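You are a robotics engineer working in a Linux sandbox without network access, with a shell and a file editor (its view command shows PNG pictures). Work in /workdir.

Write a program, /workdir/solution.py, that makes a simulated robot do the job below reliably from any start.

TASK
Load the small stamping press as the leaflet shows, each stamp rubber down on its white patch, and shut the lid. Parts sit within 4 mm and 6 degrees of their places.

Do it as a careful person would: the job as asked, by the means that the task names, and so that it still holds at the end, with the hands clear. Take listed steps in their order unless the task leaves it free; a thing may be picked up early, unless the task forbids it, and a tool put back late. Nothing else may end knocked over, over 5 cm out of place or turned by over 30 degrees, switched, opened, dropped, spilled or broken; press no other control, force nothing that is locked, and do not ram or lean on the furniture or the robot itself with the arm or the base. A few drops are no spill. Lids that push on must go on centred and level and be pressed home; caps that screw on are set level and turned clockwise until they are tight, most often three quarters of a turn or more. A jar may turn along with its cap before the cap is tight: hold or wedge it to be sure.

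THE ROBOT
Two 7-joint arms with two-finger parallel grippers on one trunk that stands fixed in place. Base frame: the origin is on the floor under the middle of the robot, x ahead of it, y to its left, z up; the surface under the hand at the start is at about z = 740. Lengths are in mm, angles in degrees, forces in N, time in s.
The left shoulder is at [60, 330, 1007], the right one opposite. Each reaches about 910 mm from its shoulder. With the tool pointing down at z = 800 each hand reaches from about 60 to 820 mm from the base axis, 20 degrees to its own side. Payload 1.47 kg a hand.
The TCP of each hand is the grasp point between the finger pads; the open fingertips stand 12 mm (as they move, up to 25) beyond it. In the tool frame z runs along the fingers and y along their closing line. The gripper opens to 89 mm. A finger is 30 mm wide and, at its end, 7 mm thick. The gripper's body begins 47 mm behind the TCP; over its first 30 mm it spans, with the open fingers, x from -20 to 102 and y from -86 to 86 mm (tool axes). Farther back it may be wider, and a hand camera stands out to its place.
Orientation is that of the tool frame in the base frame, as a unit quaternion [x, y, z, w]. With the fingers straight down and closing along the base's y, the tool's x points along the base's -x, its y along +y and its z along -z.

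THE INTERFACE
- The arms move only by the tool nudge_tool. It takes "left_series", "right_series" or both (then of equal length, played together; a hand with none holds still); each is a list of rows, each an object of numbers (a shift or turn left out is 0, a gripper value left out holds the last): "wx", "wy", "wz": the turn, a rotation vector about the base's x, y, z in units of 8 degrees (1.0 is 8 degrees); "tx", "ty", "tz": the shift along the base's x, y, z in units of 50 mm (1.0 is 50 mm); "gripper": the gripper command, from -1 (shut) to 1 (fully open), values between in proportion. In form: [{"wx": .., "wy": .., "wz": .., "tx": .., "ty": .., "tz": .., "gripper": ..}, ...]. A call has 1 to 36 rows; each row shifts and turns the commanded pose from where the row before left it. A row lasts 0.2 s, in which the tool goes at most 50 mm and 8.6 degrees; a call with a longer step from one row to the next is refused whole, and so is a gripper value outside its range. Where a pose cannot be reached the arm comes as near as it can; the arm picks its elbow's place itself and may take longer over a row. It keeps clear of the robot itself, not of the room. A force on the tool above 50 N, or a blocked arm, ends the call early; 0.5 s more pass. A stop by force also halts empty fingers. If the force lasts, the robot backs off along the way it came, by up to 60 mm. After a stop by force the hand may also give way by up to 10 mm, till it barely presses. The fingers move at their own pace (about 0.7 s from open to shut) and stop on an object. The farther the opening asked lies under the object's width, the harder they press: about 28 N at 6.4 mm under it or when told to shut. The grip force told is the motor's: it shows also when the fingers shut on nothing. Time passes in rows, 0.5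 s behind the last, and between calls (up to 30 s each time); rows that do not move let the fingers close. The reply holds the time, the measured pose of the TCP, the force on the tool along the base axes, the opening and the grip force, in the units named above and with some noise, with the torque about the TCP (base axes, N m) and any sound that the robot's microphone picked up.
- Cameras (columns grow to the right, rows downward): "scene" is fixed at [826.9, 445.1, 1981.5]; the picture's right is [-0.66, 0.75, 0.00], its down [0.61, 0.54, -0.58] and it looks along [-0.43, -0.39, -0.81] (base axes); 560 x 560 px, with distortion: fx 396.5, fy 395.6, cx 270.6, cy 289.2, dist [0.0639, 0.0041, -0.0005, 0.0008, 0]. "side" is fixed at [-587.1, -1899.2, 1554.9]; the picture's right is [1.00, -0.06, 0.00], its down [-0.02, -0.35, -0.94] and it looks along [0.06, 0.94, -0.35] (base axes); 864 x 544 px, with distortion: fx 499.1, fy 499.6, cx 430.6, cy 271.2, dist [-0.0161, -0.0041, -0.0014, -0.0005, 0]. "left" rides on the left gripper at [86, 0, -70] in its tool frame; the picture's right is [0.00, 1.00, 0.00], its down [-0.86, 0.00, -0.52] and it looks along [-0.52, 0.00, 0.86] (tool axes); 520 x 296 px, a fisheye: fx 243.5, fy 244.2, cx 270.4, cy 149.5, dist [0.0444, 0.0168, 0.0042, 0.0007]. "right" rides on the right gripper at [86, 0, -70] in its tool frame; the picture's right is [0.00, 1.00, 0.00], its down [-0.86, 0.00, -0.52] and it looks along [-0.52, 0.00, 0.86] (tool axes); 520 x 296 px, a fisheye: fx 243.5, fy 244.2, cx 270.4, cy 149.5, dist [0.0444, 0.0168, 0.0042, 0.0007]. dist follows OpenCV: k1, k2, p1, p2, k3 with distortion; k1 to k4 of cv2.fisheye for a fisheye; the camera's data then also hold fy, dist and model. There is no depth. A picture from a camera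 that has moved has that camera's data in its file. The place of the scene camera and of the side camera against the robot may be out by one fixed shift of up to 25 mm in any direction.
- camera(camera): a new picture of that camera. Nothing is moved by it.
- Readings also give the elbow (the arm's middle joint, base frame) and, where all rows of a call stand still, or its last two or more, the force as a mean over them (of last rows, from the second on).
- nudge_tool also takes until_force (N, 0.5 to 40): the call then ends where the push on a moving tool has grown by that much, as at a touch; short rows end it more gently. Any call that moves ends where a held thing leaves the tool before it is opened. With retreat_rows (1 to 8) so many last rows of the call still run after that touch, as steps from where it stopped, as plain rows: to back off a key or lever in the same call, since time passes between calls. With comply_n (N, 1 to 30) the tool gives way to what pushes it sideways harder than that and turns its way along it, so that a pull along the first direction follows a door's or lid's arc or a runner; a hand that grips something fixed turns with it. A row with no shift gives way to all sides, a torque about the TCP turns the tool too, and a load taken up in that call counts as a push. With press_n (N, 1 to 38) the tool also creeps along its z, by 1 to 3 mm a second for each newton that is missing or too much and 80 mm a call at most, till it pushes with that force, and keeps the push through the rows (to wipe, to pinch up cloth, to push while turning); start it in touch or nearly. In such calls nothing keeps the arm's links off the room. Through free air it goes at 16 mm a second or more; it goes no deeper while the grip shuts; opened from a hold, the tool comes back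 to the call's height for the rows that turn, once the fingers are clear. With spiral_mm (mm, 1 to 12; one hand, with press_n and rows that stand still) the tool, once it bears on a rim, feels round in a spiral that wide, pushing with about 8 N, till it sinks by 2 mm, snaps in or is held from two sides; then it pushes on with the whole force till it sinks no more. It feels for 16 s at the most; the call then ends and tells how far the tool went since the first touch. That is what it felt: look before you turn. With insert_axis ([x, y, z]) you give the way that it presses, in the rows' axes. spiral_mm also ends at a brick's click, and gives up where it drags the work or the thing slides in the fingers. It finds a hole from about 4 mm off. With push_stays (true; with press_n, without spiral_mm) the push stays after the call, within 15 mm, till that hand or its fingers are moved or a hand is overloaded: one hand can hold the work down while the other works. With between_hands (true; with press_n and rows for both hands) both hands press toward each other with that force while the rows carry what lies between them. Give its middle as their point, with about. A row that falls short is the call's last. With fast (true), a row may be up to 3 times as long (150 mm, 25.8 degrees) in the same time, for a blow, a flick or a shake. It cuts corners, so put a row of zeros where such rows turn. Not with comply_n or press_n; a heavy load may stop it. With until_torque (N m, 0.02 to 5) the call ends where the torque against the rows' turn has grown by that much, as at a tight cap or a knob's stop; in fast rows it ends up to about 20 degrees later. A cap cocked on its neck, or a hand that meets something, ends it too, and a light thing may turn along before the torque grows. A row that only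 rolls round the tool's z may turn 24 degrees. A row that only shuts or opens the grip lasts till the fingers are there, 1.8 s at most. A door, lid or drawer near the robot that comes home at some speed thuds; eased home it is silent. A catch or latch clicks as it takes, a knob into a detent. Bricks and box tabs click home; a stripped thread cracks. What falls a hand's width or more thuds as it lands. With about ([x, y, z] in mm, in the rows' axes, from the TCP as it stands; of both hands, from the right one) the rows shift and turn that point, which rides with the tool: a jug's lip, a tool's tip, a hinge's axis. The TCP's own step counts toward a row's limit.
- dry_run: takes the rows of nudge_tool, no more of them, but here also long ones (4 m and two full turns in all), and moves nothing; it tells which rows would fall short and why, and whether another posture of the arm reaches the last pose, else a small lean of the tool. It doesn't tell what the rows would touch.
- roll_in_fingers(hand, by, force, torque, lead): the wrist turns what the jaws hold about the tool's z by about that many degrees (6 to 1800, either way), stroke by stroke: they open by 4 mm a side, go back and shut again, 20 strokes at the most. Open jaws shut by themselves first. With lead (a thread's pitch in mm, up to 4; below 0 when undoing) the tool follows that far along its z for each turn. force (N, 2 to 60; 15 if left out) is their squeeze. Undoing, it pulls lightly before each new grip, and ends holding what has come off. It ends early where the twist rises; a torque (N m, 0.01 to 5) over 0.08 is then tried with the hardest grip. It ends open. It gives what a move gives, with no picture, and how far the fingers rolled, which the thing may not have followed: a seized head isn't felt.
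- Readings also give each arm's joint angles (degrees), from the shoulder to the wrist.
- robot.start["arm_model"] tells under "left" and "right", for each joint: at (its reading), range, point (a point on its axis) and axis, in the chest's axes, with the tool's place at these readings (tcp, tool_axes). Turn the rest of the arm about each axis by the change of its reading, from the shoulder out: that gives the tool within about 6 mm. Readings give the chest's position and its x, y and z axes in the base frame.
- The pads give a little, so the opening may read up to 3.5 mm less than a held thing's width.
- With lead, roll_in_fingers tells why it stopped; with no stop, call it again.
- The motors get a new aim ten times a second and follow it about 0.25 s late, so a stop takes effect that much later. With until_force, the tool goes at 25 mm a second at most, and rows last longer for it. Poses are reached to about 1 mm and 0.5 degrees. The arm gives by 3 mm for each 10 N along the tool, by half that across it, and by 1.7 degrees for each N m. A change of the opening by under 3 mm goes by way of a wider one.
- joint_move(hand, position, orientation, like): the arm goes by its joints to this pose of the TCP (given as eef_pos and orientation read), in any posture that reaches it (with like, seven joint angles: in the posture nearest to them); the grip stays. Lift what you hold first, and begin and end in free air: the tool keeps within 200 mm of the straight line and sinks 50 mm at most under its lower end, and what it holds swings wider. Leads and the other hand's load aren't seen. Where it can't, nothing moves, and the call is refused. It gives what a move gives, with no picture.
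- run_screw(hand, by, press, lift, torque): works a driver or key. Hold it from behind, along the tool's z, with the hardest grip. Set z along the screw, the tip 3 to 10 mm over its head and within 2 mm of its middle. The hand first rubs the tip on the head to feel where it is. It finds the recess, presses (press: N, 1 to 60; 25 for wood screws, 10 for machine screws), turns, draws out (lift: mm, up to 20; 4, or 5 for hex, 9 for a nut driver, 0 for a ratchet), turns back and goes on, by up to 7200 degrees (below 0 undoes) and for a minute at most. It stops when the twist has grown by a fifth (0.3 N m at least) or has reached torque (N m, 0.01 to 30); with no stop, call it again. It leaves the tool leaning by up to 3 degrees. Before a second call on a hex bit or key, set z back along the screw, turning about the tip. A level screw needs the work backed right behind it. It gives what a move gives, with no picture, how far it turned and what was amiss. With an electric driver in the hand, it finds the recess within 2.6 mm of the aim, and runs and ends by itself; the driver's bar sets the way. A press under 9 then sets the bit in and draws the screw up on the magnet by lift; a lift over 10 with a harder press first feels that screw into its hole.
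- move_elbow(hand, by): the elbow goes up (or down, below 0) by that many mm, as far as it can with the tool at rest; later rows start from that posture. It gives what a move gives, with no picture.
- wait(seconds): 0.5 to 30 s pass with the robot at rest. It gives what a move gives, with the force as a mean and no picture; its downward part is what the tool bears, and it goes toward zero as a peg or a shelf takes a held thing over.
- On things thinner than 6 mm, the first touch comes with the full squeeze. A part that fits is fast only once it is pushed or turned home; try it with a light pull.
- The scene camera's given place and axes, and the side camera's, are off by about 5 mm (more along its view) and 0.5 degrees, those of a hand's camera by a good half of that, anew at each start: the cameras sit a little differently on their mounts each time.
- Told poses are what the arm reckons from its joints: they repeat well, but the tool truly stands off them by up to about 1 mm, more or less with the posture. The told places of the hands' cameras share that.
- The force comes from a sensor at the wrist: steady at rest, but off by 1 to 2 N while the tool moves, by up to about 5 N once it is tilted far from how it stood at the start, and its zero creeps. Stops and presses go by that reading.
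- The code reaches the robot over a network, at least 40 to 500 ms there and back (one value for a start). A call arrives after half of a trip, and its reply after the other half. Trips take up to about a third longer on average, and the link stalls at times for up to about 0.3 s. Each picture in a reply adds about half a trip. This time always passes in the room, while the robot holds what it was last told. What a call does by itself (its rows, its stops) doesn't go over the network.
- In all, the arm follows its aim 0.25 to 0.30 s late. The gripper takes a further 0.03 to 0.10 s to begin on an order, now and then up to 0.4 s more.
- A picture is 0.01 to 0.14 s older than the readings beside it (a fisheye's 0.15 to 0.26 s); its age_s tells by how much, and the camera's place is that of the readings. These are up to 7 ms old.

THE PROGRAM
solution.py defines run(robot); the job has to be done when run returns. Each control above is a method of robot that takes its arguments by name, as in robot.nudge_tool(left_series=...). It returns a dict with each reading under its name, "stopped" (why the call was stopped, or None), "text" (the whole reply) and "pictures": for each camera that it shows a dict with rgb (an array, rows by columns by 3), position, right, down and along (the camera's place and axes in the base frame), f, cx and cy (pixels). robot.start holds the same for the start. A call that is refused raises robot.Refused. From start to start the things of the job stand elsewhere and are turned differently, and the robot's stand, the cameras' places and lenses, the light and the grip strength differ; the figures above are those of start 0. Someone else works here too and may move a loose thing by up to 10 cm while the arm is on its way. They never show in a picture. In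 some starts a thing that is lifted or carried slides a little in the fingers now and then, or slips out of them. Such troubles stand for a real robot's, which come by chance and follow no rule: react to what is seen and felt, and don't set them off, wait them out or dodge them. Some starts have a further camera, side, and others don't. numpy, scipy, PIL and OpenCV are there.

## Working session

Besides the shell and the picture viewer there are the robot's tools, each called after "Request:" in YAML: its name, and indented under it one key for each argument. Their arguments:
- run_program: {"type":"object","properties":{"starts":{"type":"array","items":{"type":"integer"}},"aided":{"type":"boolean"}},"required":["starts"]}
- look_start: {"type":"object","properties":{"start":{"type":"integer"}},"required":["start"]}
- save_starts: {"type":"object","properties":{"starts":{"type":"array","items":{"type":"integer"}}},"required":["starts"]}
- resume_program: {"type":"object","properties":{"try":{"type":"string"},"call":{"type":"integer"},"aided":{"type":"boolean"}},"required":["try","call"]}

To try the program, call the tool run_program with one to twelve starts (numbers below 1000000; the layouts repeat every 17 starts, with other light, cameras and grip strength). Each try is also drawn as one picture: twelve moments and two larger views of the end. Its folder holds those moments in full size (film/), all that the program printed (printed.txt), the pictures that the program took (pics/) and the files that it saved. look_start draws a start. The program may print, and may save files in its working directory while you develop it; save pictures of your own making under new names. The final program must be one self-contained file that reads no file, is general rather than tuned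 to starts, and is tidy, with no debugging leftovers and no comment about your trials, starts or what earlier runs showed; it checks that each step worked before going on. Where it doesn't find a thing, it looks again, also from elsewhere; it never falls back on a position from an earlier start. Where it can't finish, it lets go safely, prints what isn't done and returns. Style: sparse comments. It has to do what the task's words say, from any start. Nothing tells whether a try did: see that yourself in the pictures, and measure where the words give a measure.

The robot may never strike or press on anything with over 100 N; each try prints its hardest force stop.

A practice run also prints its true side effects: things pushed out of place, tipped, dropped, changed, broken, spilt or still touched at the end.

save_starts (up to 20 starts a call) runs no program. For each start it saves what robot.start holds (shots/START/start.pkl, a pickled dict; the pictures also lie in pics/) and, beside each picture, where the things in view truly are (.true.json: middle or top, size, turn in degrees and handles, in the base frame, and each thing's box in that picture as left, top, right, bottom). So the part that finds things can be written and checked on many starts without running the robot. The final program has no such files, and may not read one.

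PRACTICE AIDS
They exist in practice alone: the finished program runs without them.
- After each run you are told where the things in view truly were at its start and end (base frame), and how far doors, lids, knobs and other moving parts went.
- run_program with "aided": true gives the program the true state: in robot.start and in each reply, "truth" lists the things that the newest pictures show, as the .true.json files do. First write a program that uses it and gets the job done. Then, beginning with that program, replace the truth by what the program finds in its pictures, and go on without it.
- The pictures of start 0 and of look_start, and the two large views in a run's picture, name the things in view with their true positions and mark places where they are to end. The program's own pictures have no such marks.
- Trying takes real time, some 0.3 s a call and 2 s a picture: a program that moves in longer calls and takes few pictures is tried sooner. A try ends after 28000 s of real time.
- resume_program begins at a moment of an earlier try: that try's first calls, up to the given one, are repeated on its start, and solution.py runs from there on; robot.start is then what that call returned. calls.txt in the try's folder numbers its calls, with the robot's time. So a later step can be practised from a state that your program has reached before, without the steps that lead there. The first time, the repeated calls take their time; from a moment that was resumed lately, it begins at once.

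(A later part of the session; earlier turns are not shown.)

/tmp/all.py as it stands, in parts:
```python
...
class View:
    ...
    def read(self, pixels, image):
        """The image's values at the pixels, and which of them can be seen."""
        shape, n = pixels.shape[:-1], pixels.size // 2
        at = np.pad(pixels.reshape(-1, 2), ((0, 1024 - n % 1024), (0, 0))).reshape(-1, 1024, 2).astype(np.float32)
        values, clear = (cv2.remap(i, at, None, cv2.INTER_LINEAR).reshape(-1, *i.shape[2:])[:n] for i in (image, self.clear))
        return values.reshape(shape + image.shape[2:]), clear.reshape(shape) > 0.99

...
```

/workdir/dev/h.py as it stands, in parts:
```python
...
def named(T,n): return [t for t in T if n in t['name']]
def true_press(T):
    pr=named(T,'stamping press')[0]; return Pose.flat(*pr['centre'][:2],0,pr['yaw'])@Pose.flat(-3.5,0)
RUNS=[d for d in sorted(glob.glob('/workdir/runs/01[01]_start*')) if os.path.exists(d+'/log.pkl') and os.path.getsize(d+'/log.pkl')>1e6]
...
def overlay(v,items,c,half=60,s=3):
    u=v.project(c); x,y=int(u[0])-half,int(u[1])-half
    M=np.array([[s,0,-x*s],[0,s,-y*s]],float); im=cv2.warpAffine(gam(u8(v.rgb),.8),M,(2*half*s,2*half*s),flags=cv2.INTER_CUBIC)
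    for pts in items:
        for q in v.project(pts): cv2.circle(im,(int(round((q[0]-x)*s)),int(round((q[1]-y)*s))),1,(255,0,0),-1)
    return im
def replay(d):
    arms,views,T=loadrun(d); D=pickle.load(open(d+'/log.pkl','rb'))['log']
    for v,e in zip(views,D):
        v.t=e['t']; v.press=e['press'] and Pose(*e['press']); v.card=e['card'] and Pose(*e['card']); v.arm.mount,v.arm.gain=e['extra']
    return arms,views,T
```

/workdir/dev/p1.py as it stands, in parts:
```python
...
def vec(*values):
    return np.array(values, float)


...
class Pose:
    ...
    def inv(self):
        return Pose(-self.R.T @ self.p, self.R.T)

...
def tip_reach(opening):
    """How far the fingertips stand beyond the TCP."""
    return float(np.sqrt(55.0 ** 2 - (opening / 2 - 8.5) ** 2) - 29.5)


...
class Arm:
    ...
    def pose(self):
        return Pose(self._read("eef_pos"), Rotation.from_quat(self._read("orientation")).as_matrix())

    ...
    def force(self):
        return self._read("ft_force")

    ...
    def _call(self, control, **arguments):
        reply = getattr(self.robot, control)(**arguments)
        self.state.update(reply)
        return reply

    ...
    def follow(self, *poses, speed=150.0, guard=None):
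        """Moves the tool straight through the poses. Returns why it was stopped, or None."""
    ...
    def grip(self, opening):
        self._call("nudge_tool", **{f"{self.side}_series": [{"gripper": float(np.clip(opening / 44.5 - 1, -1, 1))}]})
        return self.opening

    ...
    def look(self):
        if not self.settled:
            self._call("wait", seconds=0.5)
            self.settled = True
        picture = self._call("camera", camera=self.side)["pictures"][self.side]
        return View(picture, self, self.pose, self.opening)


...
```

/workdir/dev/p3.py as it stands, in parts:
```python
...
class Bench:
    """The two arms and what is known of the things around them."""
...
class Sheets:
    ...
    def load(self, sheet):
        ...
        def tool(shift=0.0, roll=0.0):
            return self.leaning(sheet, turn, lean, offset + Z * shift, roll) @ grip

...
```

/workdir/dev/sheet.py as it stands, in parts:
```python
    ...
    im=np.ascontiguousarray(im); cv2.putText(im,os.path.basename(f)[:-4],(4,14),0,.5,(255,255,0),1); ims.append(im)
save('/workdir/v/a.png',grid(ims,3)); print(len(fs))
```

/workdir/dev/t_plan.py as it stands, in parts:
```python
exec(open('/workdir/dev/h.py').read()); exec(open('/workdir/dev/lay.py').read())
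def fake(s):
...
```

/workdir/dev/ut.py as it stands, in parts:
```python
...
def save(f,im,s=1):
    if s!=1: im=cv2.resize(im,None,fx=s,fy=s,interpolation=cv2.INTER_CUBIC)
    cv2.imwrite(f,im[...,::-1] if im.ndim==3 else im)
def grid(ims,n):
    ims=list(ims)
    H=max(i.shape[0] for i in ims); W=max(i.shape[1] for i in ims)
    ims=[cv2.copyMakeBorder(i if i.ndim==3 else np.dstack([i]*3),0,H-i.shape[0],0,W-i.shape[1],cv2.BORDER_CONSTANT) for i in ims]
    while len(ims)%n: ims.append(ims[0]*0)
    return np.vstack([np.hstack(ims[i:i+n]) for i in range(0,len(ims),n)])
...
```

```bash
cd /workdir && cat runs/014_start17/printed.txt | cut -c1-330 | sed -n 171,230p; cat > /tmp/a.py <<'E'
exec(open('/workdir/dev/h.py').read())
for d in ('runs/014_start17','runs/014_start37'):
    arms,views,T=replay(d)
    print(d)
    for v in views:
        if v.t>330 and v.t<640:
            pr=named(v.truth or [],'stamping press')
            print(round(v.t),v.tag,v.arm.side, pr and (pr[0]['centre'],pr[0]['yaw']), v.press.p[:2], round(v.press.yaw,1))
    print([ (t['name'],t['size']) for t in T if 'size' in t and 'magnet' in t['name']][:4])
E
python3 /tmp/a.py
```

```text
913 inspect the leaf stamp [538.9 -18.7 755. ] 143 [0. 0. 1.] 0.97  l o22.4
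919 refit the leaf stamp 0.92 0.13 -1.3  l o25.1
928 down -0.19 19 25.7 1.0  l o25.1
930 held  l o19.2 |leaf r hand[ 9.   0.7 22.9] y76 t178
934 track False 0.74 0.25 -0.14  l o19.2
934 hover True  l o19.2 |leaf r hand[ 8.3  0.8 23.2] y76 t179
942 put [0.  0.3 0. ]  l o19.2 |leaf r hand[ 8.6  0.7 22.8] y76 t178
947 track False 0.77 0.31 0.04  l o22.4
947 refit the leaf stamp 0.94 0.57 0.54  l o22.4
947 sits the leaf stamp 0.93 0.50 0.01  |leaf r [-52.1 -32.4 754. ] y-160 t180
956 inspect the heart stamp None  l o22.4
962 inspect the heart stamp [626.6 322.1 752.5] -90 [0. 0. 1.] 1.0  l o22.4
967 refit the heart stamp 1.0 0.09 -0.10  l o35.1
976 down 0.00 25 35.0 0.00  l o35.1
978 held  l o24.8 |heart  hand[ 0.4 -0.8 24. ] y0 t179
985 track False 0.79 0.23 -0.07  l o24.8
985 hover True  l o24.8 |heart  hand[ 0.2  1.  24. ] y0 t180
994 put [-0.3 -0.3  0.7]  l o24.8 |heart  hand[ 0.5  1.  24.4] y-0 t179
999 track False 0.80 0.20 0.09  l o28.9
999 refit the heart stamp 1.0 1.5 -0.16  l o28.9
999 sits the heart stamp 2.0 -0.25 0.75 
1004 inspect the heart stamp [523.5  11.4 755.3] 122 [0. 0. 1.] 1.0  l o28.9
1004 sits the heart stamp 2.3 -0.13 1.0 
1010 inspect the heart stamp [523.3  11.6 755. ] 121 [0. 0. 1.] 1.0  l o28.9
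1014 refit the heart stamp 1.0 0.14 0.13  l o32.7
1023 down 0.00 25 33.2 0.00  l o32.7
1025 held  l o24.8 |daisy  hand[19.3 57.  25.7] y-0 t180 |butter hand[-31.1  71.   25.9] y-14 t180 |star r hand[-33.8  19.2  25.9] y1 t180 |leaf r hand[31.9 -0.8 25.6] y21 t180 |heart  hand[-0.5  0.8 25.7] y-0 t180 |greeti hand[ -5.3 -41.8  25.6] y-0 t180
1028 track False 0.78 1.3 -0.08  l o24.8
1028 hover True  l o24.8 |heart  hand[-0.5  0.5 25.6] y1 t180
1037 put [-0.1 -0.2  1.9]  l o24.8 |heart  hand[-0.8  0.5 25.6] y-0 t180
1041 track False 0.77 0.05 0.04  l o28.9
1041 refit the heart stamp 1.0 1.3 0.42  l o28.9
1041 sits the heart stamp 1.5 0.38 1.9 
1044 track False 0.73 0.36 0.26  l o28.9
1044 refit a magnet 1.0 2.4 0.08  l o28.9
1044 sits a magnet 3.1 0.13 0.26 
1044 refit a magnet 1.0 3.8 0.65  l o28.9
1044 sits a magnet 3.7 0.59 0.54 
1050 inspect a magnet [414.2 -16.8 752.8] 122 [0. 0. 1.] 1.0  l o28.9
1050 sits a magnet 4.3 0.26 -0.45 
1050 refit a magnet 1.0 2.3 -2.2  l o28.9
1050 sits a magnet 1.6 -0.15 -0.48 
1050 refit a magnet 1.0 5.3 0.42  l o28.9
1050 sits a magnet 6.0 0.28 3.7 
1057 inspect a magnet [517.4  84.4 752.9] 32 [ 0. -0.  1.] 1.0  l o28.9
1057 sits a magnet 5.3 0.20 -0.38 
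1057 refit the star stamp 1.0 0.46 0.15  l o28.9
1057 sits the star stamp 1.6 0.39 -0.37 
1057 refit the butterfly stamp 1.0 0.46 -0.20  l o28.9
1057 sits the butterfly stamp 0.26 -0.12 -0.22 
1057 refit the daisy stamp 0.94 0.31 -0.46  l o28.9
1057 sits the daisy stamp 0.45 -0.75 -0.28 
1057 refit the greeting stamp 0.92 0.34 0.08  l o28.9
1057 sits the greeting stamp 2.0 -0.68 1.7 
1057 refit the leaf stamp 0.35 0.65 0.05  l o28.9
1065 inspect the leaf stamp [540.3 -15.8 755.2] 143 [0. 0. 1.] 0.98  l o28.9
1065 sits the leaf stamp 0.75 0.74 0.85 
1065 refit the heart stamp 0.96 0.89 -0.33  l o28.9
1065 sits the heart stamp 1.7 0.04 1.9 
1071 inspect a magnet [414.3 -17.  753.4] 122 [ 0. -0.  1.] 1.0  l o28.9
runs/014_start17
354 look_over right ([484.0, 15.0, 749.0], 122.0) [485.74  12.39] 121.4
368 look_over right ([484.0, 15.0, 749.0], 122.0) [486.37  11.32] 121.7
389 close_views right ([484.0, 15.0, 749.0], 122.0) [486.49  11.44] 121.6
392 close_views right ([484.0, 15.0, 749.0], 122.0) [486.49  11.44] 121.6
402 pick left ([484.0, 15.0, 749.0], 122.0) [486.49  11.44] 121.6
419 shift left ([484.0, 15.0, 749.0], 122.0) [486.49  11.44] 121.6
432 fill left ([484.0, 15.0, 749.0], 122.0) [486.64  11.73] 122.0
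435 close_views left ([484.0, 15.0, 749.0], 122.0) [486.86  11.68] 122.1
438 close_views left ([484.0, 15.0, 749.0], 122.0) [486.86  11.68] 122.1
442 pick left ([484.0, 15.0, 749.0], 122.0) [486.86  11.68] 122.1
458 shift left ([484.0, 15.0, 749.0], 122.0) [486.86  11.68] 122.1
471 fill left ([484.0, 15.0, 749.0], 122.0) [486.94  11.56] 122.0
475 close_views left ([484.0, 15.0, 749.0], 122.0) [486.68  11.46] 122.0
479 close_views left ([484.0, 15.0, 749.0], 122.0) [486.68  11.46] 122.0
484 pick left ([484.0, 15.0, 749.0], 122.0) [486.68  11.46] 122.0
503 shift left ([484.0, 15.0, 749.0], 122.0) [486.68  11.46] 122.0
516 fill left ([484.0, 15.0, 749.0], 122.0) [486.94  11.61] 122.1
521 close_views left ([484.0, 15.0, 749.0], 122.0) [487.35  11.59] 122.2
524 close_views left ([484.0, 15.0, 749.0], 122.0) [487.35  11.59] 122.2
528 pick left ([484.0, 15.0, 749.0], 122.0) [487.35  11.59] 122.2
544 shift left ([484.0, 15.0, 749.0], 122.0) [487.35  11.59] 122.2
557 fill left ([484.0, 15.0, 749.0], 122.0) [487.02  11.08] 122.0
563 close_views left ([484.0, 15.0, 749.0], 122.0) [486.97  10.49] 122.1
566 close_views left ([484.0, 15.0, 749.0], 122.0) [486.97  10.49] 122.1
571 pick left ([484.0, 15.0, 749.0], 122.0) [486.97  10.49] 122.1
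588 shift left ([484.0, 15.0, 749.0], 122.0) [486.97  10.49] 122.1
601 fill left ([484.0, 15.0, 749.0], 122.0) [487.11  10.85] 122.2
606 close_views left ([484.0, 15.0, 749.0], 122.0) [487.03  11.2 ] 122.1
608 close_views left ([484.0, 15.0, 749.0], 122.0) [487.03  11.2 ] 122.1
611 close_views left ([484.0, 15.0, 749.0], 122.0) [487.03  11.2 ] 122.1
614 close_views left ([484.0, 15.0, 749.0], 122.0) [487.03  11.2 ] 122.1
619 pick left ([484.0, 15.0, 749.0], 122.0) [487.03  11.2 ] 122.1
634 shift left ([484.0, 15.0, 749.0], 122.0) [487.03  11.2 ] 122.1
[('teal magnet', [40.0, 12.0, 8.0]), ('teal magnet', [40.0, 12.0, 8.0]), ('teal magnet', [40.0, 12.0, 8.0]), ('teal magnet', [40.0, 12.0, 8.0])]
runs/014_start37
341 look_over right ([501.0, -25.0, 749.0], 129.0) [505.38 -29.27] 128.9
366 close_views left ([501.0, -25.0, 749.0], 129.0) [504.92 -29.13] 128.9
368 close_views left ([501.0, -25.0, 749.0], 129.0) [504.92 -29.13] 128.9
373 pick left ([501.0, -25.0, 749.0], 129.0) [504.92 -29.13] 128.9
390 shift left ([501.0, -25.0, 749.0], 129.0) [504.92 -29.13] 128.9
405 fill left ([502.0, -25.0, 749.0], 129.0) [505.67 -26.26] 129.4
408 close_views left ([502.0, -25.0, 749.0], 129.0) [497.95 -28.21] 132.7
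411 close_views left ([502.0, -25.0, 749.0], 129.0) [497.95 -28.21] 132.7
414 close_views left ([502.0, -25.0, 749.0], 129.0) [497.95 -28.21] 132.7
417 close_views left ([502.0, -25.0, 749.0], 129.0) [497.95 -28.21] 132.7
421 pick left ([502.0, -25.0, 749.0], 129.0) [497.95 -28.21] 132.7
435 shift left ([502.0, -25.0, 749.0], 129.0) [497.95 -28.21] 132.7
450 fill left ([502.0, -24.0, 749.0], 129.0) [498.23 -27.76] 132.5
452 close_views left ([502.0, -24.0, 749.0], 129.0) [491.76 -28.65] 135.6
455 close_views left ([502.0, -24.0, 749.0], 129.0) [491.76 -28.65] 135.6
458 close_views left ([502.0, -24.0, 749.0], 129.0) [491.76 -28.65] 135.6
461 close_views left ([502.0, -24.0, 749.0], 129.0) [491.76 -28.65] 135.6
466 pick left ([502.0, -24.0, 749.0], 129.0) [491.76 -28.65] 135.6
489 close_views left ([501.0, -18.0, 749.0], 129.0) [491.76 -28.65] 135.6
492 close_views left ([501.0, -18.0, 749.0], 129.0) [491.76 -28.65] 135.6
499 pick left ([501.0, -18.0, 749.0], 129.0) [491.76 -28.65] 135.6
513 shift left ([501.0, -18.0, 749.0], 129.0) [491.76 -28.65] 135.6
527 look_over left ([503.0, -17.0, 749.0], 129.0) [491.76 -28.65] 135.6
532 look_over left ([503.0, -17.0, 749.0], 129.0) [491.76 -28.65] 135.6
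538 look_over left ([503.0, -17.0, 749.0], 129.0) [491.76 -28.65] 135.6
544 look_over left ([503.0, -17.0, 749.0], 129.0) [491.76 -28.65] 135.6
548 close_views left ([503.0, -17.0, 749.0], 129.0) [491.17 -20.63] 135.1
551 close_views left ([503.0, -17.0, 749.0], 129.0) [491.17 -20.63] 135.1
556 pick left ([503.0, -17.0, 749.0], 129.0) [491.17 -20.63] 135.1
571 shift left ([503.0, -17.0, 749.0], 129.0) [491.17 -20.63] 135.1
585 fill left ([503.0, -17.0, 749.0], 129.0) [491.09 -20.03] 135.2
589 close_views left ([503.0, -17.0, 749.0], 129.0) [490.97 -20.31] 135.1
592 close_views left ([503.0, -17.0, 749.0], 129.0) [490.97 -20.31] 135.1
597 pick left ([503.0, -17.0, 749.0], 129.0) [490.97 -20.31] 135.1
615 shift left ([503.0, -17.0, 749.0], 129.0) [490.97 -20.31] 135.1
628 fill left ([503.0, -16.0, 749.0], 129.0) [491.09 -20.49] 135.0
633 close_views left ([503.0, -16.0, 749.0], 129.0) [491.09 -20.49] 135.0
637 close_views left ([503.0, -16.0, 749.0], 129.0) [491.09 -20.49] 135.0
[('teal magnet', [40.0, 12.0, 8.0]), ('teal magnet', [40.0, 12.0, 8.0]), ('teal magnet', [40.0, 12.0, 8.0]), ('teal magnet', [40.0, 12.0, 8.0])]
```

```bash
cd /workdir && cat runs/014_start17/printed.txt | cut -c1-420 | sed -n 231,275p; cat > /tmp/a.py <<'E'
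exec(open('/workdir/dev/h.py').read())
arms,views,T=replay('runs/014_start37')
ims=[]
for v in views:
    if round(v.t) in (390,405,408,421,435,450,466,499,513):
        c=v.press@vec(-40,68,752)
        im=overlay(v,[],c,70,3); cv2.putText(im,f'{v.t:.0f} {v.tag}',(4,14),0,.5,(255,255,0),1); ims.append(im)
save('/workdir/v/a.png',grid(ims,3))
E
python3 /tmp/a.py
```

```text
1074 refit a magnet 1.0 0.55 0.14  l o21.6
1084 down 1.2 12 21.6 1.0  l o21.6
1085 held  l o11.9 |teal m hand[ 8.7  0.6 25.2] y-0 t0
1086 lost stopped in row 2 (left hand): the force on the too  l o11.9 |daisy  [-38.2  23.9 754. ] y-177 t180 |butter [  9.7  39.4 754. ] y166 t180 |leaf r [-50.7 -33.9 754. ] y-158 t180 |heart  [-18.3 -32.4 754. ] y-180 t180 |teal m [ 46.9  27.6 753. ] y-90 t0 |teal m [-42.2  69.5 753. ] y-179 t0 |teal m [ 13.2  78.2 753. ] y-179 t1 |thick  [  0.2  -1.5 746. ] y0 t0
1092 miss a magnet slipped from the fingers 
1097 inspect a magnet [413.3 -18.2 752.9] 122 [ 0. -0.  1.] 0.95  l o20.0
1102 refit a magnet 0.73 0.60 0.13  l o50.0
1109 down -0.53 40 50.0 2.0  l o50.0
1111 held  l o40.0 |teal m hand[-50.7  33.6  22. ] y-1 t0
1115 track False 0.61 1.3 -0.06  l o40.0
1115 hover True  l o40.0 |teal m hand[-0.3  0.5 21.6] y90 t0 |magnet hand[-72.8 -12.   56.6] y89 t0
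1121 put [-0.3  0.2 -0.3]  l o40.0 |daisy  hand[-47.6 -49.3  21.3] y-88 t180 |teal m hand[ 0.2  0.7 21.3] y90 t0
1126 track False 0.79 0.30 0.52  l o44.0
1126 refit a magnet 0.95 0.58 -0.71  l o44.0
1126 sits a magnet 1.2 -1.2 -0.28  |teal m [ 10.4  71.7 753. ] y-179 t0
1131 inspect a magnet [517.4  84.2 753. ] 31 [0. 0. 1.] 1.0  l o44.0
1135 refit a magnet 0.92 0.09 -0.07  l o21.9
1142 down 1.5 12 22.0 0.00  l o21.9
1144 held  l o11.9 |small  [  3.5  -0.  749. ] y0 t0 |daisy  hand[ 91.1 -85.1  23.8] y-88 t180 |butter hand[106.1 -36.3  23.7] y76 t180 |star r hand[ 53.4 -34.2  23.8] y-89 t180 |leaf r hand[ 33.3 -97.7  23.9] y-68 t180 |heart  hand[ 33.4 -65.   23.9] y90 t180 |greeti hand[ -7.6 -62.9  23.9] y88 t180 |teal m hand[93.8 -0.5 24.7] y-0 t0 |teal m hand[139.  -88.9  24.7] y90 t0 |teal m hand[-1.4  0.4 23.9] y-0 t3 |teal m
1148 track False 0.59 2.3 -0.84  l o11.9
1148 track True 0.59 2.3 -0.84  l o11.9
1148 hover False  l o11.9 |teal m hand[-1.7  0.6 24.3] y-0 t3
1155 put [ 0.4 -0.   0. ]  l o11.9 |daisy  hand[ 90.9 -83.2  23.8] y-88 t180 |butter hand[105.9 -34.5  23.7] y76 t180 |star r hand[ 53.2 -32.4  23.8] y-89 t180 |leaf r hand[ 33.1 -95.9  23.9] y-68 t180 |teal m hand[137.9 -87.6  24.7] y90 t0 |teal m hand[-1.4  0.1 24.9] y-0 t2
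1163 track False 0.65 1.5 -0.74  l o15.1
1163 miss the place for a magnet was not free 
1171 inspect a magnet [518.3  84.6 752.8] 31 [0. 0. 1.] 1.0  l o15.1
1174 refit a magnet 0.89 1.1 -0.28  l o21.9
1183 down 1.8 12 22.0 0.00  l o21.9
1186 held  l o11.9 |daisy  hand[ 91.4 -84.1  24.5] y-88 t180 |greeti hand[ -6.6 -62.1  24.4] y87 t180 |teal m hand[-0.4  0.4 25.3] y-1 t0 |lilac  hand[ 49.1 -63.1  28.4] y89 t0
1189 track False 0.55 1.1 0.27  l o11.9
1189 track True 0.54 1.1 0.27  l o11.9
1189 hover False  l o11.9 |teal m hand[-1.3  0.6 24.8] y0 t0
1197 put [-0.1  0.1  0.1]  l o11.9
1205 track False 0.64 0.25 0.17  l o15.1
1205 miss the place for a magnet was not free 
1212 inspect a magnet [518.1  84.6 753.4] 32 [0. 0. 1.] 1.0  l o14.9
1216 refit a magnet 0.97 0.82 -0.18  l o21.9
1225 down 1.2 12 22.0 0.00  l o21.9
1227 held  l o11.9 |leaf r hand[ 34.9 -95.7  23.9] y-69 t180 |heart  hand[ 35.3 -63.8  23.9] y89 t180 |teal m hand[-1.8  0.3 24.9] y-1 t0
1230 track False 0.56 1.3 -0.02  l o11.9
1230 track True 0.56 1.3 -0.03  l o11.9
1230 hover False  l o11.9 |teal m hand[-1.8  0.6 25.1] y-1 t0
1238 put [ 0.  -0.4  0. ]  l o11.9 |star r hand[ 54.5 -31.3  24.1] y-90 t180 |greeti hand[ -5.7 -61.3  24. ] y87 t180 |teal m hand[139.6 -85.8  25.2] y-90 t0
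1246 track False 0.63 0.57 -0.22  l o15.1
1246 miss the place for a magnet was not free 
```

View /workdir/v/a.png

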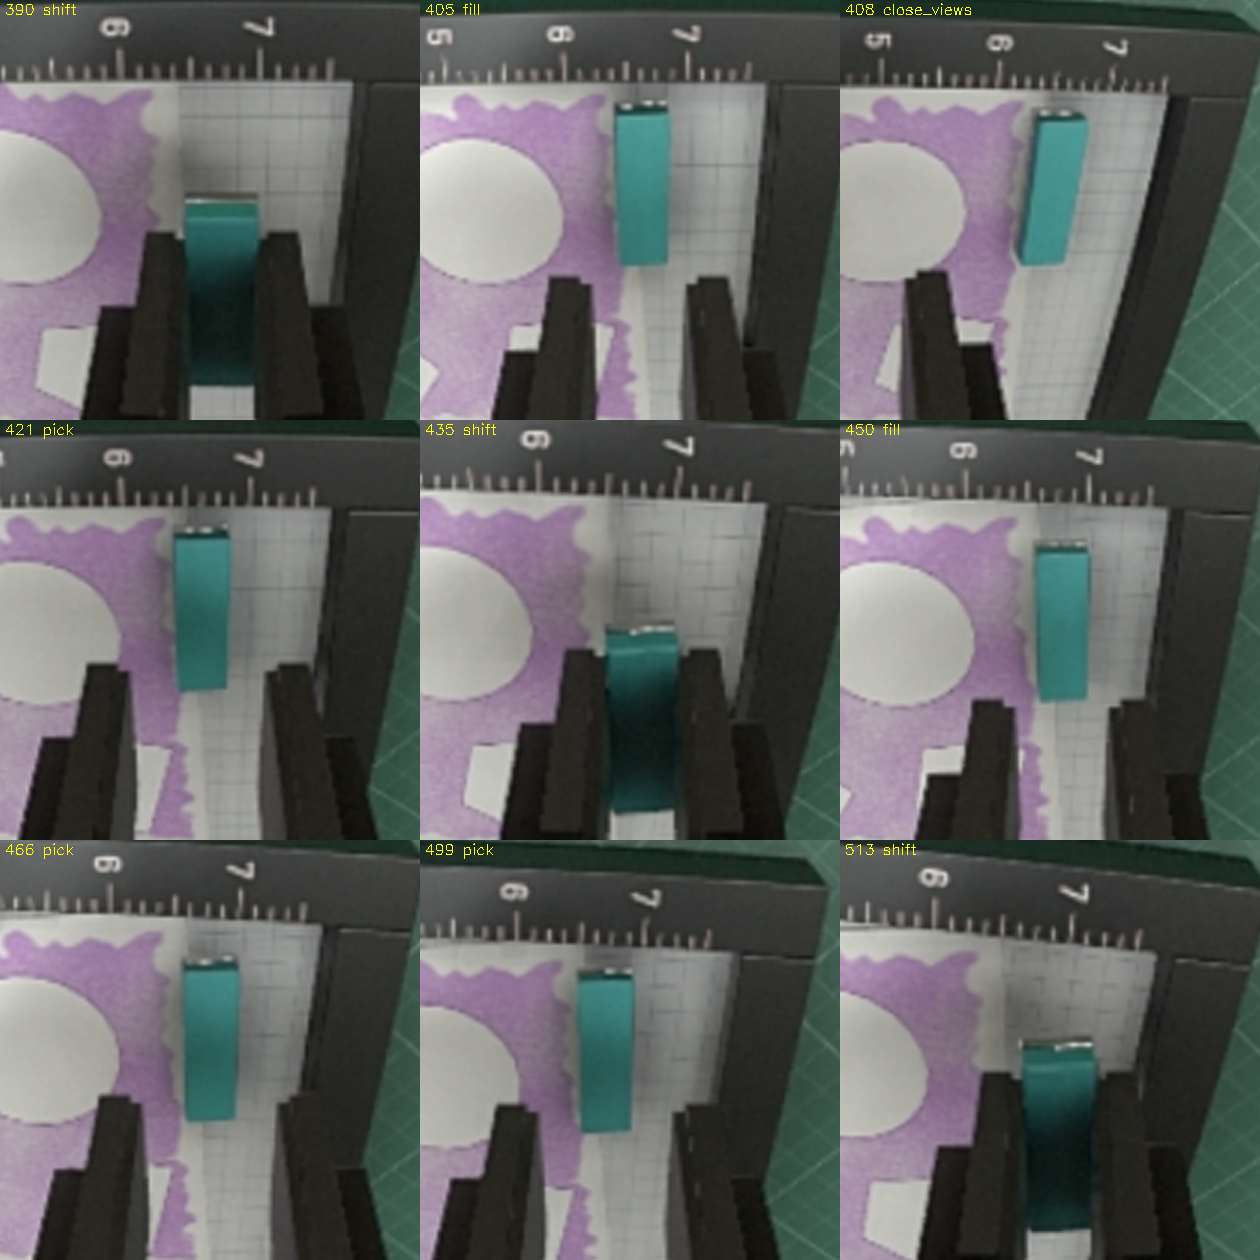

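```bash
cd /workdir && sed -n 228,275p runs/014_start37/calls.txt | cut -c1-200; sed -n 1,40p dev/base.py
```

```text
228 411.1 s wait
229 411.3 s camera
230 412.9 s joint_move
231 414.1 s wait
232 414.3 s camera
233 416.0 s nudge_tool
234 417.2 s wait
235 417.4 s camera
236 419.1 s nudge_tool
237 420.1 s joint_move
238 421.4 s wait
239 421.6 s camera
240 422.9 s nudge_tool
241 424.6 s nudge_tool
242 428.7 s nudge_tool
243 429.7 s nudge_tool
244 431.1 s nudge_tool
245 432.4 s nudge_tool
246 433.6 s nudge_tool
247 434.9 s wait
248 435.1 s camera
249 436.6 s nudge_tool
250 437.6 s nudge_tool
251 438.7 s nudge_tool
252 439.7 s nudge_tool
253 441.5 s nudge_tool
254 444.1 s nudge_tool
255 445.4 s nudge_tool
256 447.0 s nudge_tool
257 448.3 s nudge_tool
258 449.5 s wait
259 449.7 s camera
260 451.1 s joint_move
261 452.4 s wait
262 452.6 s camera
263 454.2 s nudge_tool
264 455.4 s wait
265 455.7 s camera
266 457.3 s joint_move
267 458.5 s wait
268 458.7 s camera
269 460.2 s nudge_tool
270 461.4 s wait
271 461.6 s camera
272 463.3 s nudge_tool
273 465.1 s joint_move
274 466.4 s wait
275 466.6 s camera
import numpy as np, cv2
from scipy.spatial.transform import Rotation as Rot

def unit(v):
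    v=np.asarray(v,float); return v/np.linalg.norm(v)
def rot(axis,deg):
    return Rot.from_rotvec(unit(axis)*np.radians(deg)).as_matrix()
DOWN=np.diag([-1.,1,-1])
X,Y,Z=np.eye(3)
CAM_P=np.array([86.,0,-70])
CAM_R=np.array([[0,1,0],[-0.8556,0,-0.5176],[-0.5176,0,0.8556]]).T

class Cam:
    def __init__(s,p):
        s.rgb=p.get('rgb'); s.p=np.array(p['position'],float)
        s.R=np.array([p['right'],p['down'],p['along']],float)
        s.K=np.array([[p['f'],0,p['cx']],[0,p.get('fy',p['f']),p['cy']],[0,0,1.]])
        s.d=np.array(p['dist'],float); s.fish=p['model']=='fisheye'
    def project(s,P):
        P=np.asarray(P,float); q=(P-s.p)@s.R.T
        if s.fish:
            r=np.hypot(q[...,0],q[...,1])+1e-9; t=np.arctan2(r,q[...,2]); t2=t*t
            k=t*(1+t2*(s.d[0]+t2*(s.d[1]+t2*(s.d[2]+t2*s.d[3]))))/r
            x,y=q[...,0]*k,q[...,1]*k
        else:
            x,y=q[...,0]/q[...,2],q[...,1]/q[...,2]; r2=x*x+y*y; d=s.d
            k=1+r2*(d[0]+r2*(d[1]+r2*d[4]))
            x,y=x*k+2*d[2]*x*y+d[3]*(r2+2*x*x),y*k+d[2]*(r2+2*y*y)+2*d[3]*x*y
        return np.stack([x*s.K[0,0]+s.K[0,2],y*s.K[1,1]+s.K[1,2]],-1)
    def rays(s,uv):
        uv=np.asarray(uv,float); sh=uv.shape[:-1]; u=uv.reshape(-1,1,2)
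        n=(cv2.fisheye.undistortPoints(u,s.K,s.d) if s.fish else cv2.undistortPoints(u,s.K,s.d)).reshape(-1,2)
        v=np.c_[n,np.ones(len(n))]@s.R
        return (v/np.linalg.norm(v,axis=1,keepdims=True)).reshape(sh+(3,))
    def hit(s,uv,z):
        v=s.rays(uv); return s.p+v*((z-s.p[2])/v[...,2])[...,None]
    def plane(s,o,u,v,w,h,res):
        a,b=np.meshgrid((np.arange(int(w/res))+.5)*res,(np.arange(int(h/res))+.5)*res)
        m=s.project(np.asarray(o,float)+a[...,None]*np.asarray(u,float)+b[...,None]*np.asarray(v,float)).astype(np.float32)
        return cv2.remap(s.rgb,m[...,0],m[...,1],cv2.INTER_CUBIC)
```

```bash
cd /workdir && sed -n 208,228p runs/014_start37/calls.txt | cut -c1-200; cp solution.py /tmp/sol_014.py
cat > dev/e7.py <<'E'
import pickle
np.set_printoptions(suppress=True,precision=2,linewidth=200)
def run(robot):
    st=pickle.load(open('/workdir/shots/3/start.pkl','rb')); st.update(robot.start); st.pop('pictures',None)
    robot.start=st
    b=Bench(robot); a=b.left
    def show(tag):
        T=a.state.get('truth') or []
        o=''
        for t in T:
            if 'size' in t and any(k in t['name'] for k in ('lilac','magnetic','foam','teal','stamping press')) and np.linalg.norm(vec(*t['centre'])-a.pose.p)<140:
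                o+=f" |{t['name'][:5]} {a.pose.inv@vec(*t['centre'])} y{t['yaw']} t{t['tilt']}"
        print(tag,f"z{a.pose.p[2]:.1f} o{a.opening} F{a.force}",o)
    def wait(): a._call('wait',seconds=0.6)
    show('start')
    p0=a.pose
    a.follow(Pose(np.r_[p0.p[:2],783.],p0.R),speed=20)
    for i in range(14):
        a.follow(a.aim+-Z*0.7,speed=5); wait(); show('dn')
        if a.force[2]>2.5: break
    a.grip(15.5); show('open'); wait(); show('open')
    for i in range(4):
        a.follow(a.aim+Z*2,speed=10); show('up')
    a.look()
E
cat dev/p1.py dev/p2a.py dev/p2.py dev/p2c.py dev/p2d.py dev/p2e.py dev/p3.py dev/e7.py > solution.py
```

```text
208 382.1 s nudge_tool
209 383.5 s nudge_tool
210 388.9 s nudge_tool
211 390.1 s wait
212 390.3 s camera
213 391.8 s nudge_tool
214 392.8 s nudge_tool
215 393.8 s nudge_tool
216 394.7 s nudge_tool
217 396.5 s nudge_tool
218 399.3 s nudge_tool
219 400.8 s nudge_tool
220 402.4 s nudge_tool
221 403.6 s nudge_tool
222 404.8 s wait
223 405.0 s camera
224 407.0 s joint_move
225 408.2 s wait
226 408.4 s camera
227 409.9 s nudge_tool
228 411.1 s wait
```

Request:
resume_program:
  try: "014_start37"
  call: 217
  aided: true

```text
start 37: the program ran to its end; ended at 432 s after 31 calls; force stops 0; side effects: none; picture: runs/015_start37/film.png
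truly, at the start (base frame, mm): small stamping press middle [501.0, -25.0, 749.0], turned 129.0 degrees; daisy rubber stamp middle [695.0, 362.0, 752.0], turned 90.0 degrees; butterfly rubber stamp middle [695.0, 298.0, 752.0], turned 90.0 degrees; star rubber stamp middle [696.0, 234.0, 752.0], turned 90.0 degrees; leaf rubber stamp middle [628.0, 370.0, 752.0], turned 90.0 degrees; heart rubber stamp middle [627.0, 322.0, 752.0], turned 90.0 degrees; greeting rubber stamp middle [628.0, 248.0, 752.0], turned 90.0 degrees; teal magnet middle [472.0, 434.0, 744.0], turned 150.0 degrees; teal magnet middle [580.0, 421.0, 744.0], turned -23.0 degrees; teal magnet middle [698.0, 107.0, 744.0], turned -117.0 degrees; teal magnet middle [438.0, 375.0, 744.0], turned -105.0 degrees; lilac card panel middle [581.0, -286.0, 803.0], turned -93.0 degrees; magnetic grid sheet middle [579.0, -326.0, 820.0], turned -93.0 degrees; thick foam pad middle [577.0, -366.0, 820.0], turned 87.0 degrees; small press lid middle [382.0, 122.0, 760.0], turned to 178.0 degrees (shut 0.0, open 178.0); stamp board middle [610.0, 300.0, 744.0], turned -90.0 degrees
truly, at the end (base frame, mm): small stamping press middle [501.0, -25.0, 749.0], turned 129.0 degrees; daisy rubber stamp middle [695.0, 362.0, 752.0], turned 90.0 degrees; butterfly rubber stamp middle [695.0, 298.0, 752.0], turned 90.0 degrees; star rubber stamp middle [696.0, 234.0, 752.0], turned 90.0 degrees; leaf rubber stamp middle [628.0, 370.0, 752.0], turned 90.0 degrees; heart rubber stamp middle [627.0, 322.0, 752.0], turned 90.0 degrees; greeting rubber stamp middle [628.0, 248.0, 752.0], turned 90.0 degrees; teal magnet middle [472.0, 434.0, 744.0], turned 150.0 degrees; teal magnet middle [580.0, 421.0, 744.0],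 turned -23.0 degrees; teal magnet middle [698.0, 107.0, 744.0], turned -117.0 degrees; teal magnet middle [478.0, -107.0, 754.0], turned -51.0 degrees; lilac card panel middle [528.0, -30.0, 750.0], turned 129.0 degrees; magnetic grid sheet middle [503.0, -28.0, 749.0], turned 129.0 degrees; thick foam pad middle [504.0, -29.0, 746.0], turned 129.0 degrees; sheet holder middle [579.0, -326.0, 756.0], turned -93.0 degrees; small press lid middle [382.0, 122.0, 760.0], turned to 178.0 degrees (shut 0.0, open 178.0)
truly, parts that move: small press lid turns from 0 (shut) to 178 (open) degrees: 178 at the start, 178 to 178 on the way, 178 at the end
.85  29.5 ] y129.0 t0 |teal  [ 0.45  0.34 23.2 ] y-51.0 t6 |lilac [-27.51 -85.63  28.58] y129.0 t0 |magne [-44.86 -67.51  29.5 ] y129.0 t0 |thick [-44.22 -68.27  32.5 ] y129.0 t0
dn z776.9 o12.5 F[-0.3 -0.3  0.5]  |small [-48.54 -68.06  28.2 ] y129.0 t0 |teal  [ 0.36  0.14 22.9 ] y-51.0 t6 |lilac [-27.6  -85.84  27.28] y129.0 t0 |magne [-44.95 -67.72  28.2 ] y129.0 t0 |thick [-44.32 -68.48  31.2 ] y129.0 t0
dn z776.8 o12.5 F[-0.5 -0.6  0.3]  |small [-48.46 -68.    28.1 ] y129.0 t0 |teal  [ 0.43  0.2  22.8 ] y-51.0 t6 |lilac [-27.53 -85.78  27.18] y129.0 t0 |magne [-44.87 -67.66  28.1 ] y129.0 t0 |thick [-44.24 -68.42  31.1 ] y129.0 t0
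dn z776.3 o12.5 F[-0.2 -0.5  1.8]  |small [-48.54 -68.07  27.6 ] y129.0 t0 |teal  [ 0.36  0.13 22.3 ] y-51.0 t6 |lilac [-27.6  -85.84  26.68] y129.0 t0 |magne [-44.95 -67.72  27.6 ] y129.0 t0 |thick [-44.32 -68.48  30.6 ] y129.0 t0
dn z776.3 o12.5 F[-0.7 -0.1  2.9]  |small [-48.54 -68.07  27.6 ] y129.0 t0 |teal  [ 0.36  0.13 22.3 ] y-51.0 t6 |lilac [-27.6  -85.84  26.68] y129.0 t0 |magne [-44.95 -67.72  27.6 ] y129.0 t0 |thick [-43.54 -67.85  30.6 ] y129.0 t0
open z775.1 o15.1 F[-0.2 -0.4  1.1]  |small [-48.24 -67.96  26.4 ] y129.0 t0 |teal  [ 0.8   1.65 21.09] y-51.0 t6 |lilac [-27.31 -85.74  25.48] y129.0 t0 |magne [-44.65 -67.61  26.4 ] y129.0 t0 |thick [-43.25 -67.74  29.4 ] y129.0 t0
open z775.1 o15.1 F[-0.5 -0.2  0.7]  |small [-48.29 -67.74  26.4 ] y129.0 t0 |teal  [ 0.75  1.87 21.09] y-51.0 t6 |lilac [-27.36 -85.52  25.48] y129.0 t0 |magne [-44.7 -67.4  26.4] y129.0 t0 |thick [-43.29 -67.53  29.4 ] y129.0 t0
up z777.4 o15.1 F[-0.5 -0.5  0.5]  |small [-47.95 -67.84  28.7 ] y129.0 t0 |teal  [ 1.09  1.77 23.39] y-51.0 t6 |lilac [-27.01 -85.61  27.78] y129.0 t0 |magne [-44.36 -67.49  28.7 ] y129.0 t0 |thick [-42.95 -67.62  31.7 ] y129.0 t0
up z779.5 o15.1 F[-0.5 -0.5  0.5]  |small [-47.74 -67.92  30.8 ] y129.0 t0 |teal  [ 1.3   1.69 25.49] y-51.0 t6 |lilac [-26.81 -85.7   29.88] y129.0 t0 |magne [-44.15 -67.57  30.8 ] y129.0 t0 |thick [-42.75 -67.71  33.8 ] y129.0 t0
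up z781.5 o15.1 F[-0.8  0.   0.6]  |small [-47.81 -67.83  32.8 ] y129.0 t0 |teal  [ 1.23  1.77 27.49] y-51.0 t6 |lilac [-26.87 -85.61  31.88] y129.0 t0 |magne [-44.22 -67.49  32.8 ] y129.0 t0 |thick [-42.81 -67.62  35.8 ] y129.0 t0
up z783.5 o15.1 F[-0.6 -0.1  0.8]  |small [-48.59 -67.18  34.8 ] y129.0 t0 |teal  [ 0.45  2.43 29.49] y-51.0 t6 |lilac [-27.66 -84.95  33.88] y129.0 t0 |magne [-45.   -66.83  34.8 ] y129.0 t0 |thick [-43.6  -66.96  37.8 ] y129.0 t0
```

```bash
cd /workdir && cat > /tmp/a.py <<'E'
exec(open('/workdir/dev/h.py').read())
ims=[]
for d in ('runs/014_start37','runs/014_start17'):
    arms,views,T=replay(d)
    print({s:a.mount for s,a in arms.items()})
    n=0
    for v in views:
        if v.tag=='shift' and n<3:
            n+=1
            o=v.opening; tip=tip_reach(o)
            pts=[v.tool@np.array([(15,s*(o/2+y),z) for s in(-1,1) for y in (0,7) for z in np.arange(tip-10,tip+.1,2)]+[(15,s*(o/2+y),tip) for s in(-1,1) for y in range(8)])]
            im=overlay(v,pts,v.tool@vec(15,0,15),52,4); cv2.putText(im,f'{v.t:.0f} {v.tag} {o}',(4,14),0,.5,(255,255,0),1); ims.append(im)
save('/workdir/v/a.png',grid(ims,3))
E
python3 /tmp/a.py
```

```text
{'left': array([-0.2 , -0.51, -4.23,  0.3 ,  0.21, -0.07]), 'right': array([ 0.36,  1.08, -1.54,  0.09,  0.27,  0.03])}
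{'left': array([-1.87, -1.29,  0.  , -0.06,  0.46,  0.07]), 'right': array([ 3.68, -1.61, -3.75, -0.06,  0.36, -0.06])}
```

View /workdir/v/a.png

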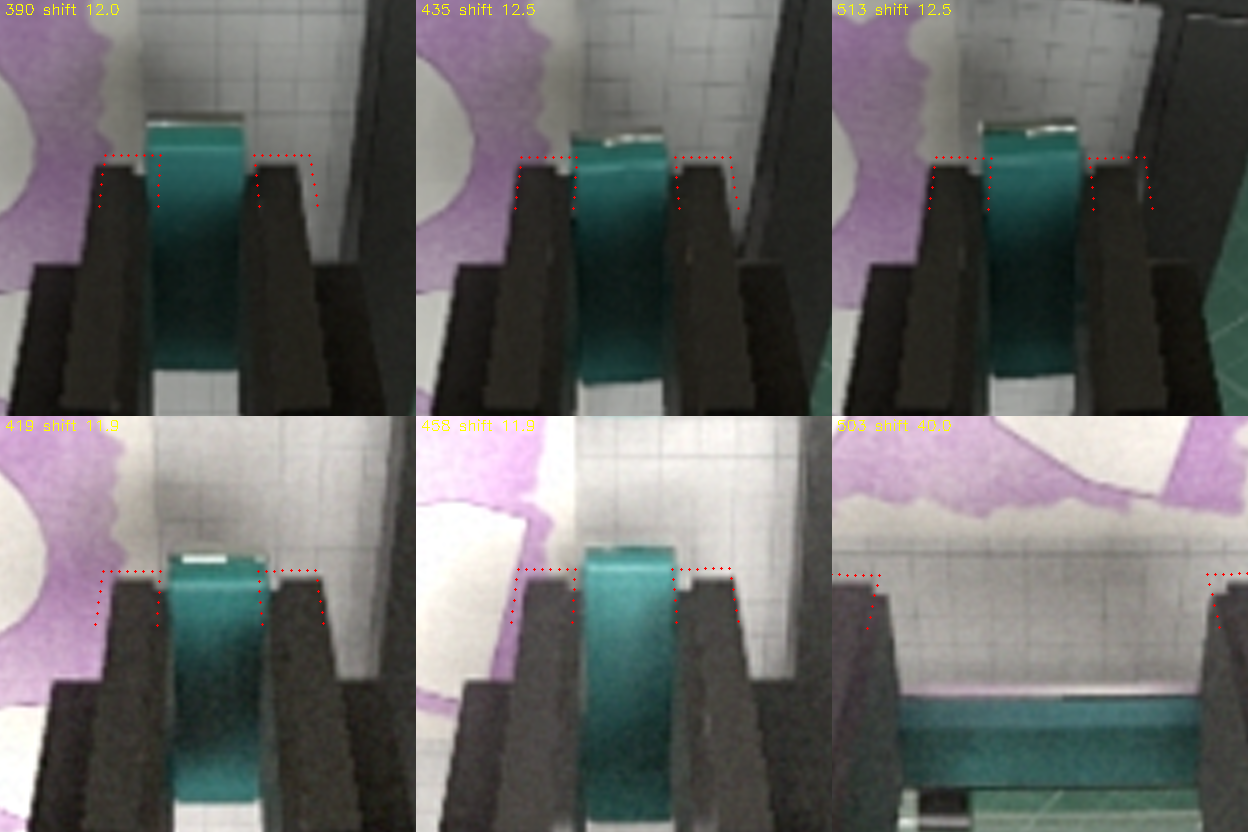

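```bash
cd /workdir && cat > /tmp/a.py <<'E'
exec(open('/workdir/dev/h.py').read())
ims=[]
for d in ('runs/014_start37','runs/014_start17'):
    arms,views,T=replay(d)
    vs=[v for v in views if v.opening>88 and v.arm.side=='left']
    for v in (vs[1],vs[3]):
        for s in (-1,1):
            o=v.opening; tip=tip_reach(o)
            pts=[v.tool@np.array([(x,s*(o/2+y),z) for y in (0,7) for x in (-15,15) for z in np.arange(tip-10,tip+.1,2)]+[(x,s*(o/2+y),tip) for x in (-15,15) for y in range(8)])]
            im=overlay(v,pts,v.tool@vec(0,s*52,0),52,3); cv2.putText(im,f'{v.t:.0f} {v.tag} {o}',(4,14),0,.5,(255,255,0),1); ims.append(im)
save('/workdir/v/a.png',grid(ims,4))
E
python3 /tmp/a.py
```

```text
(no output)
```

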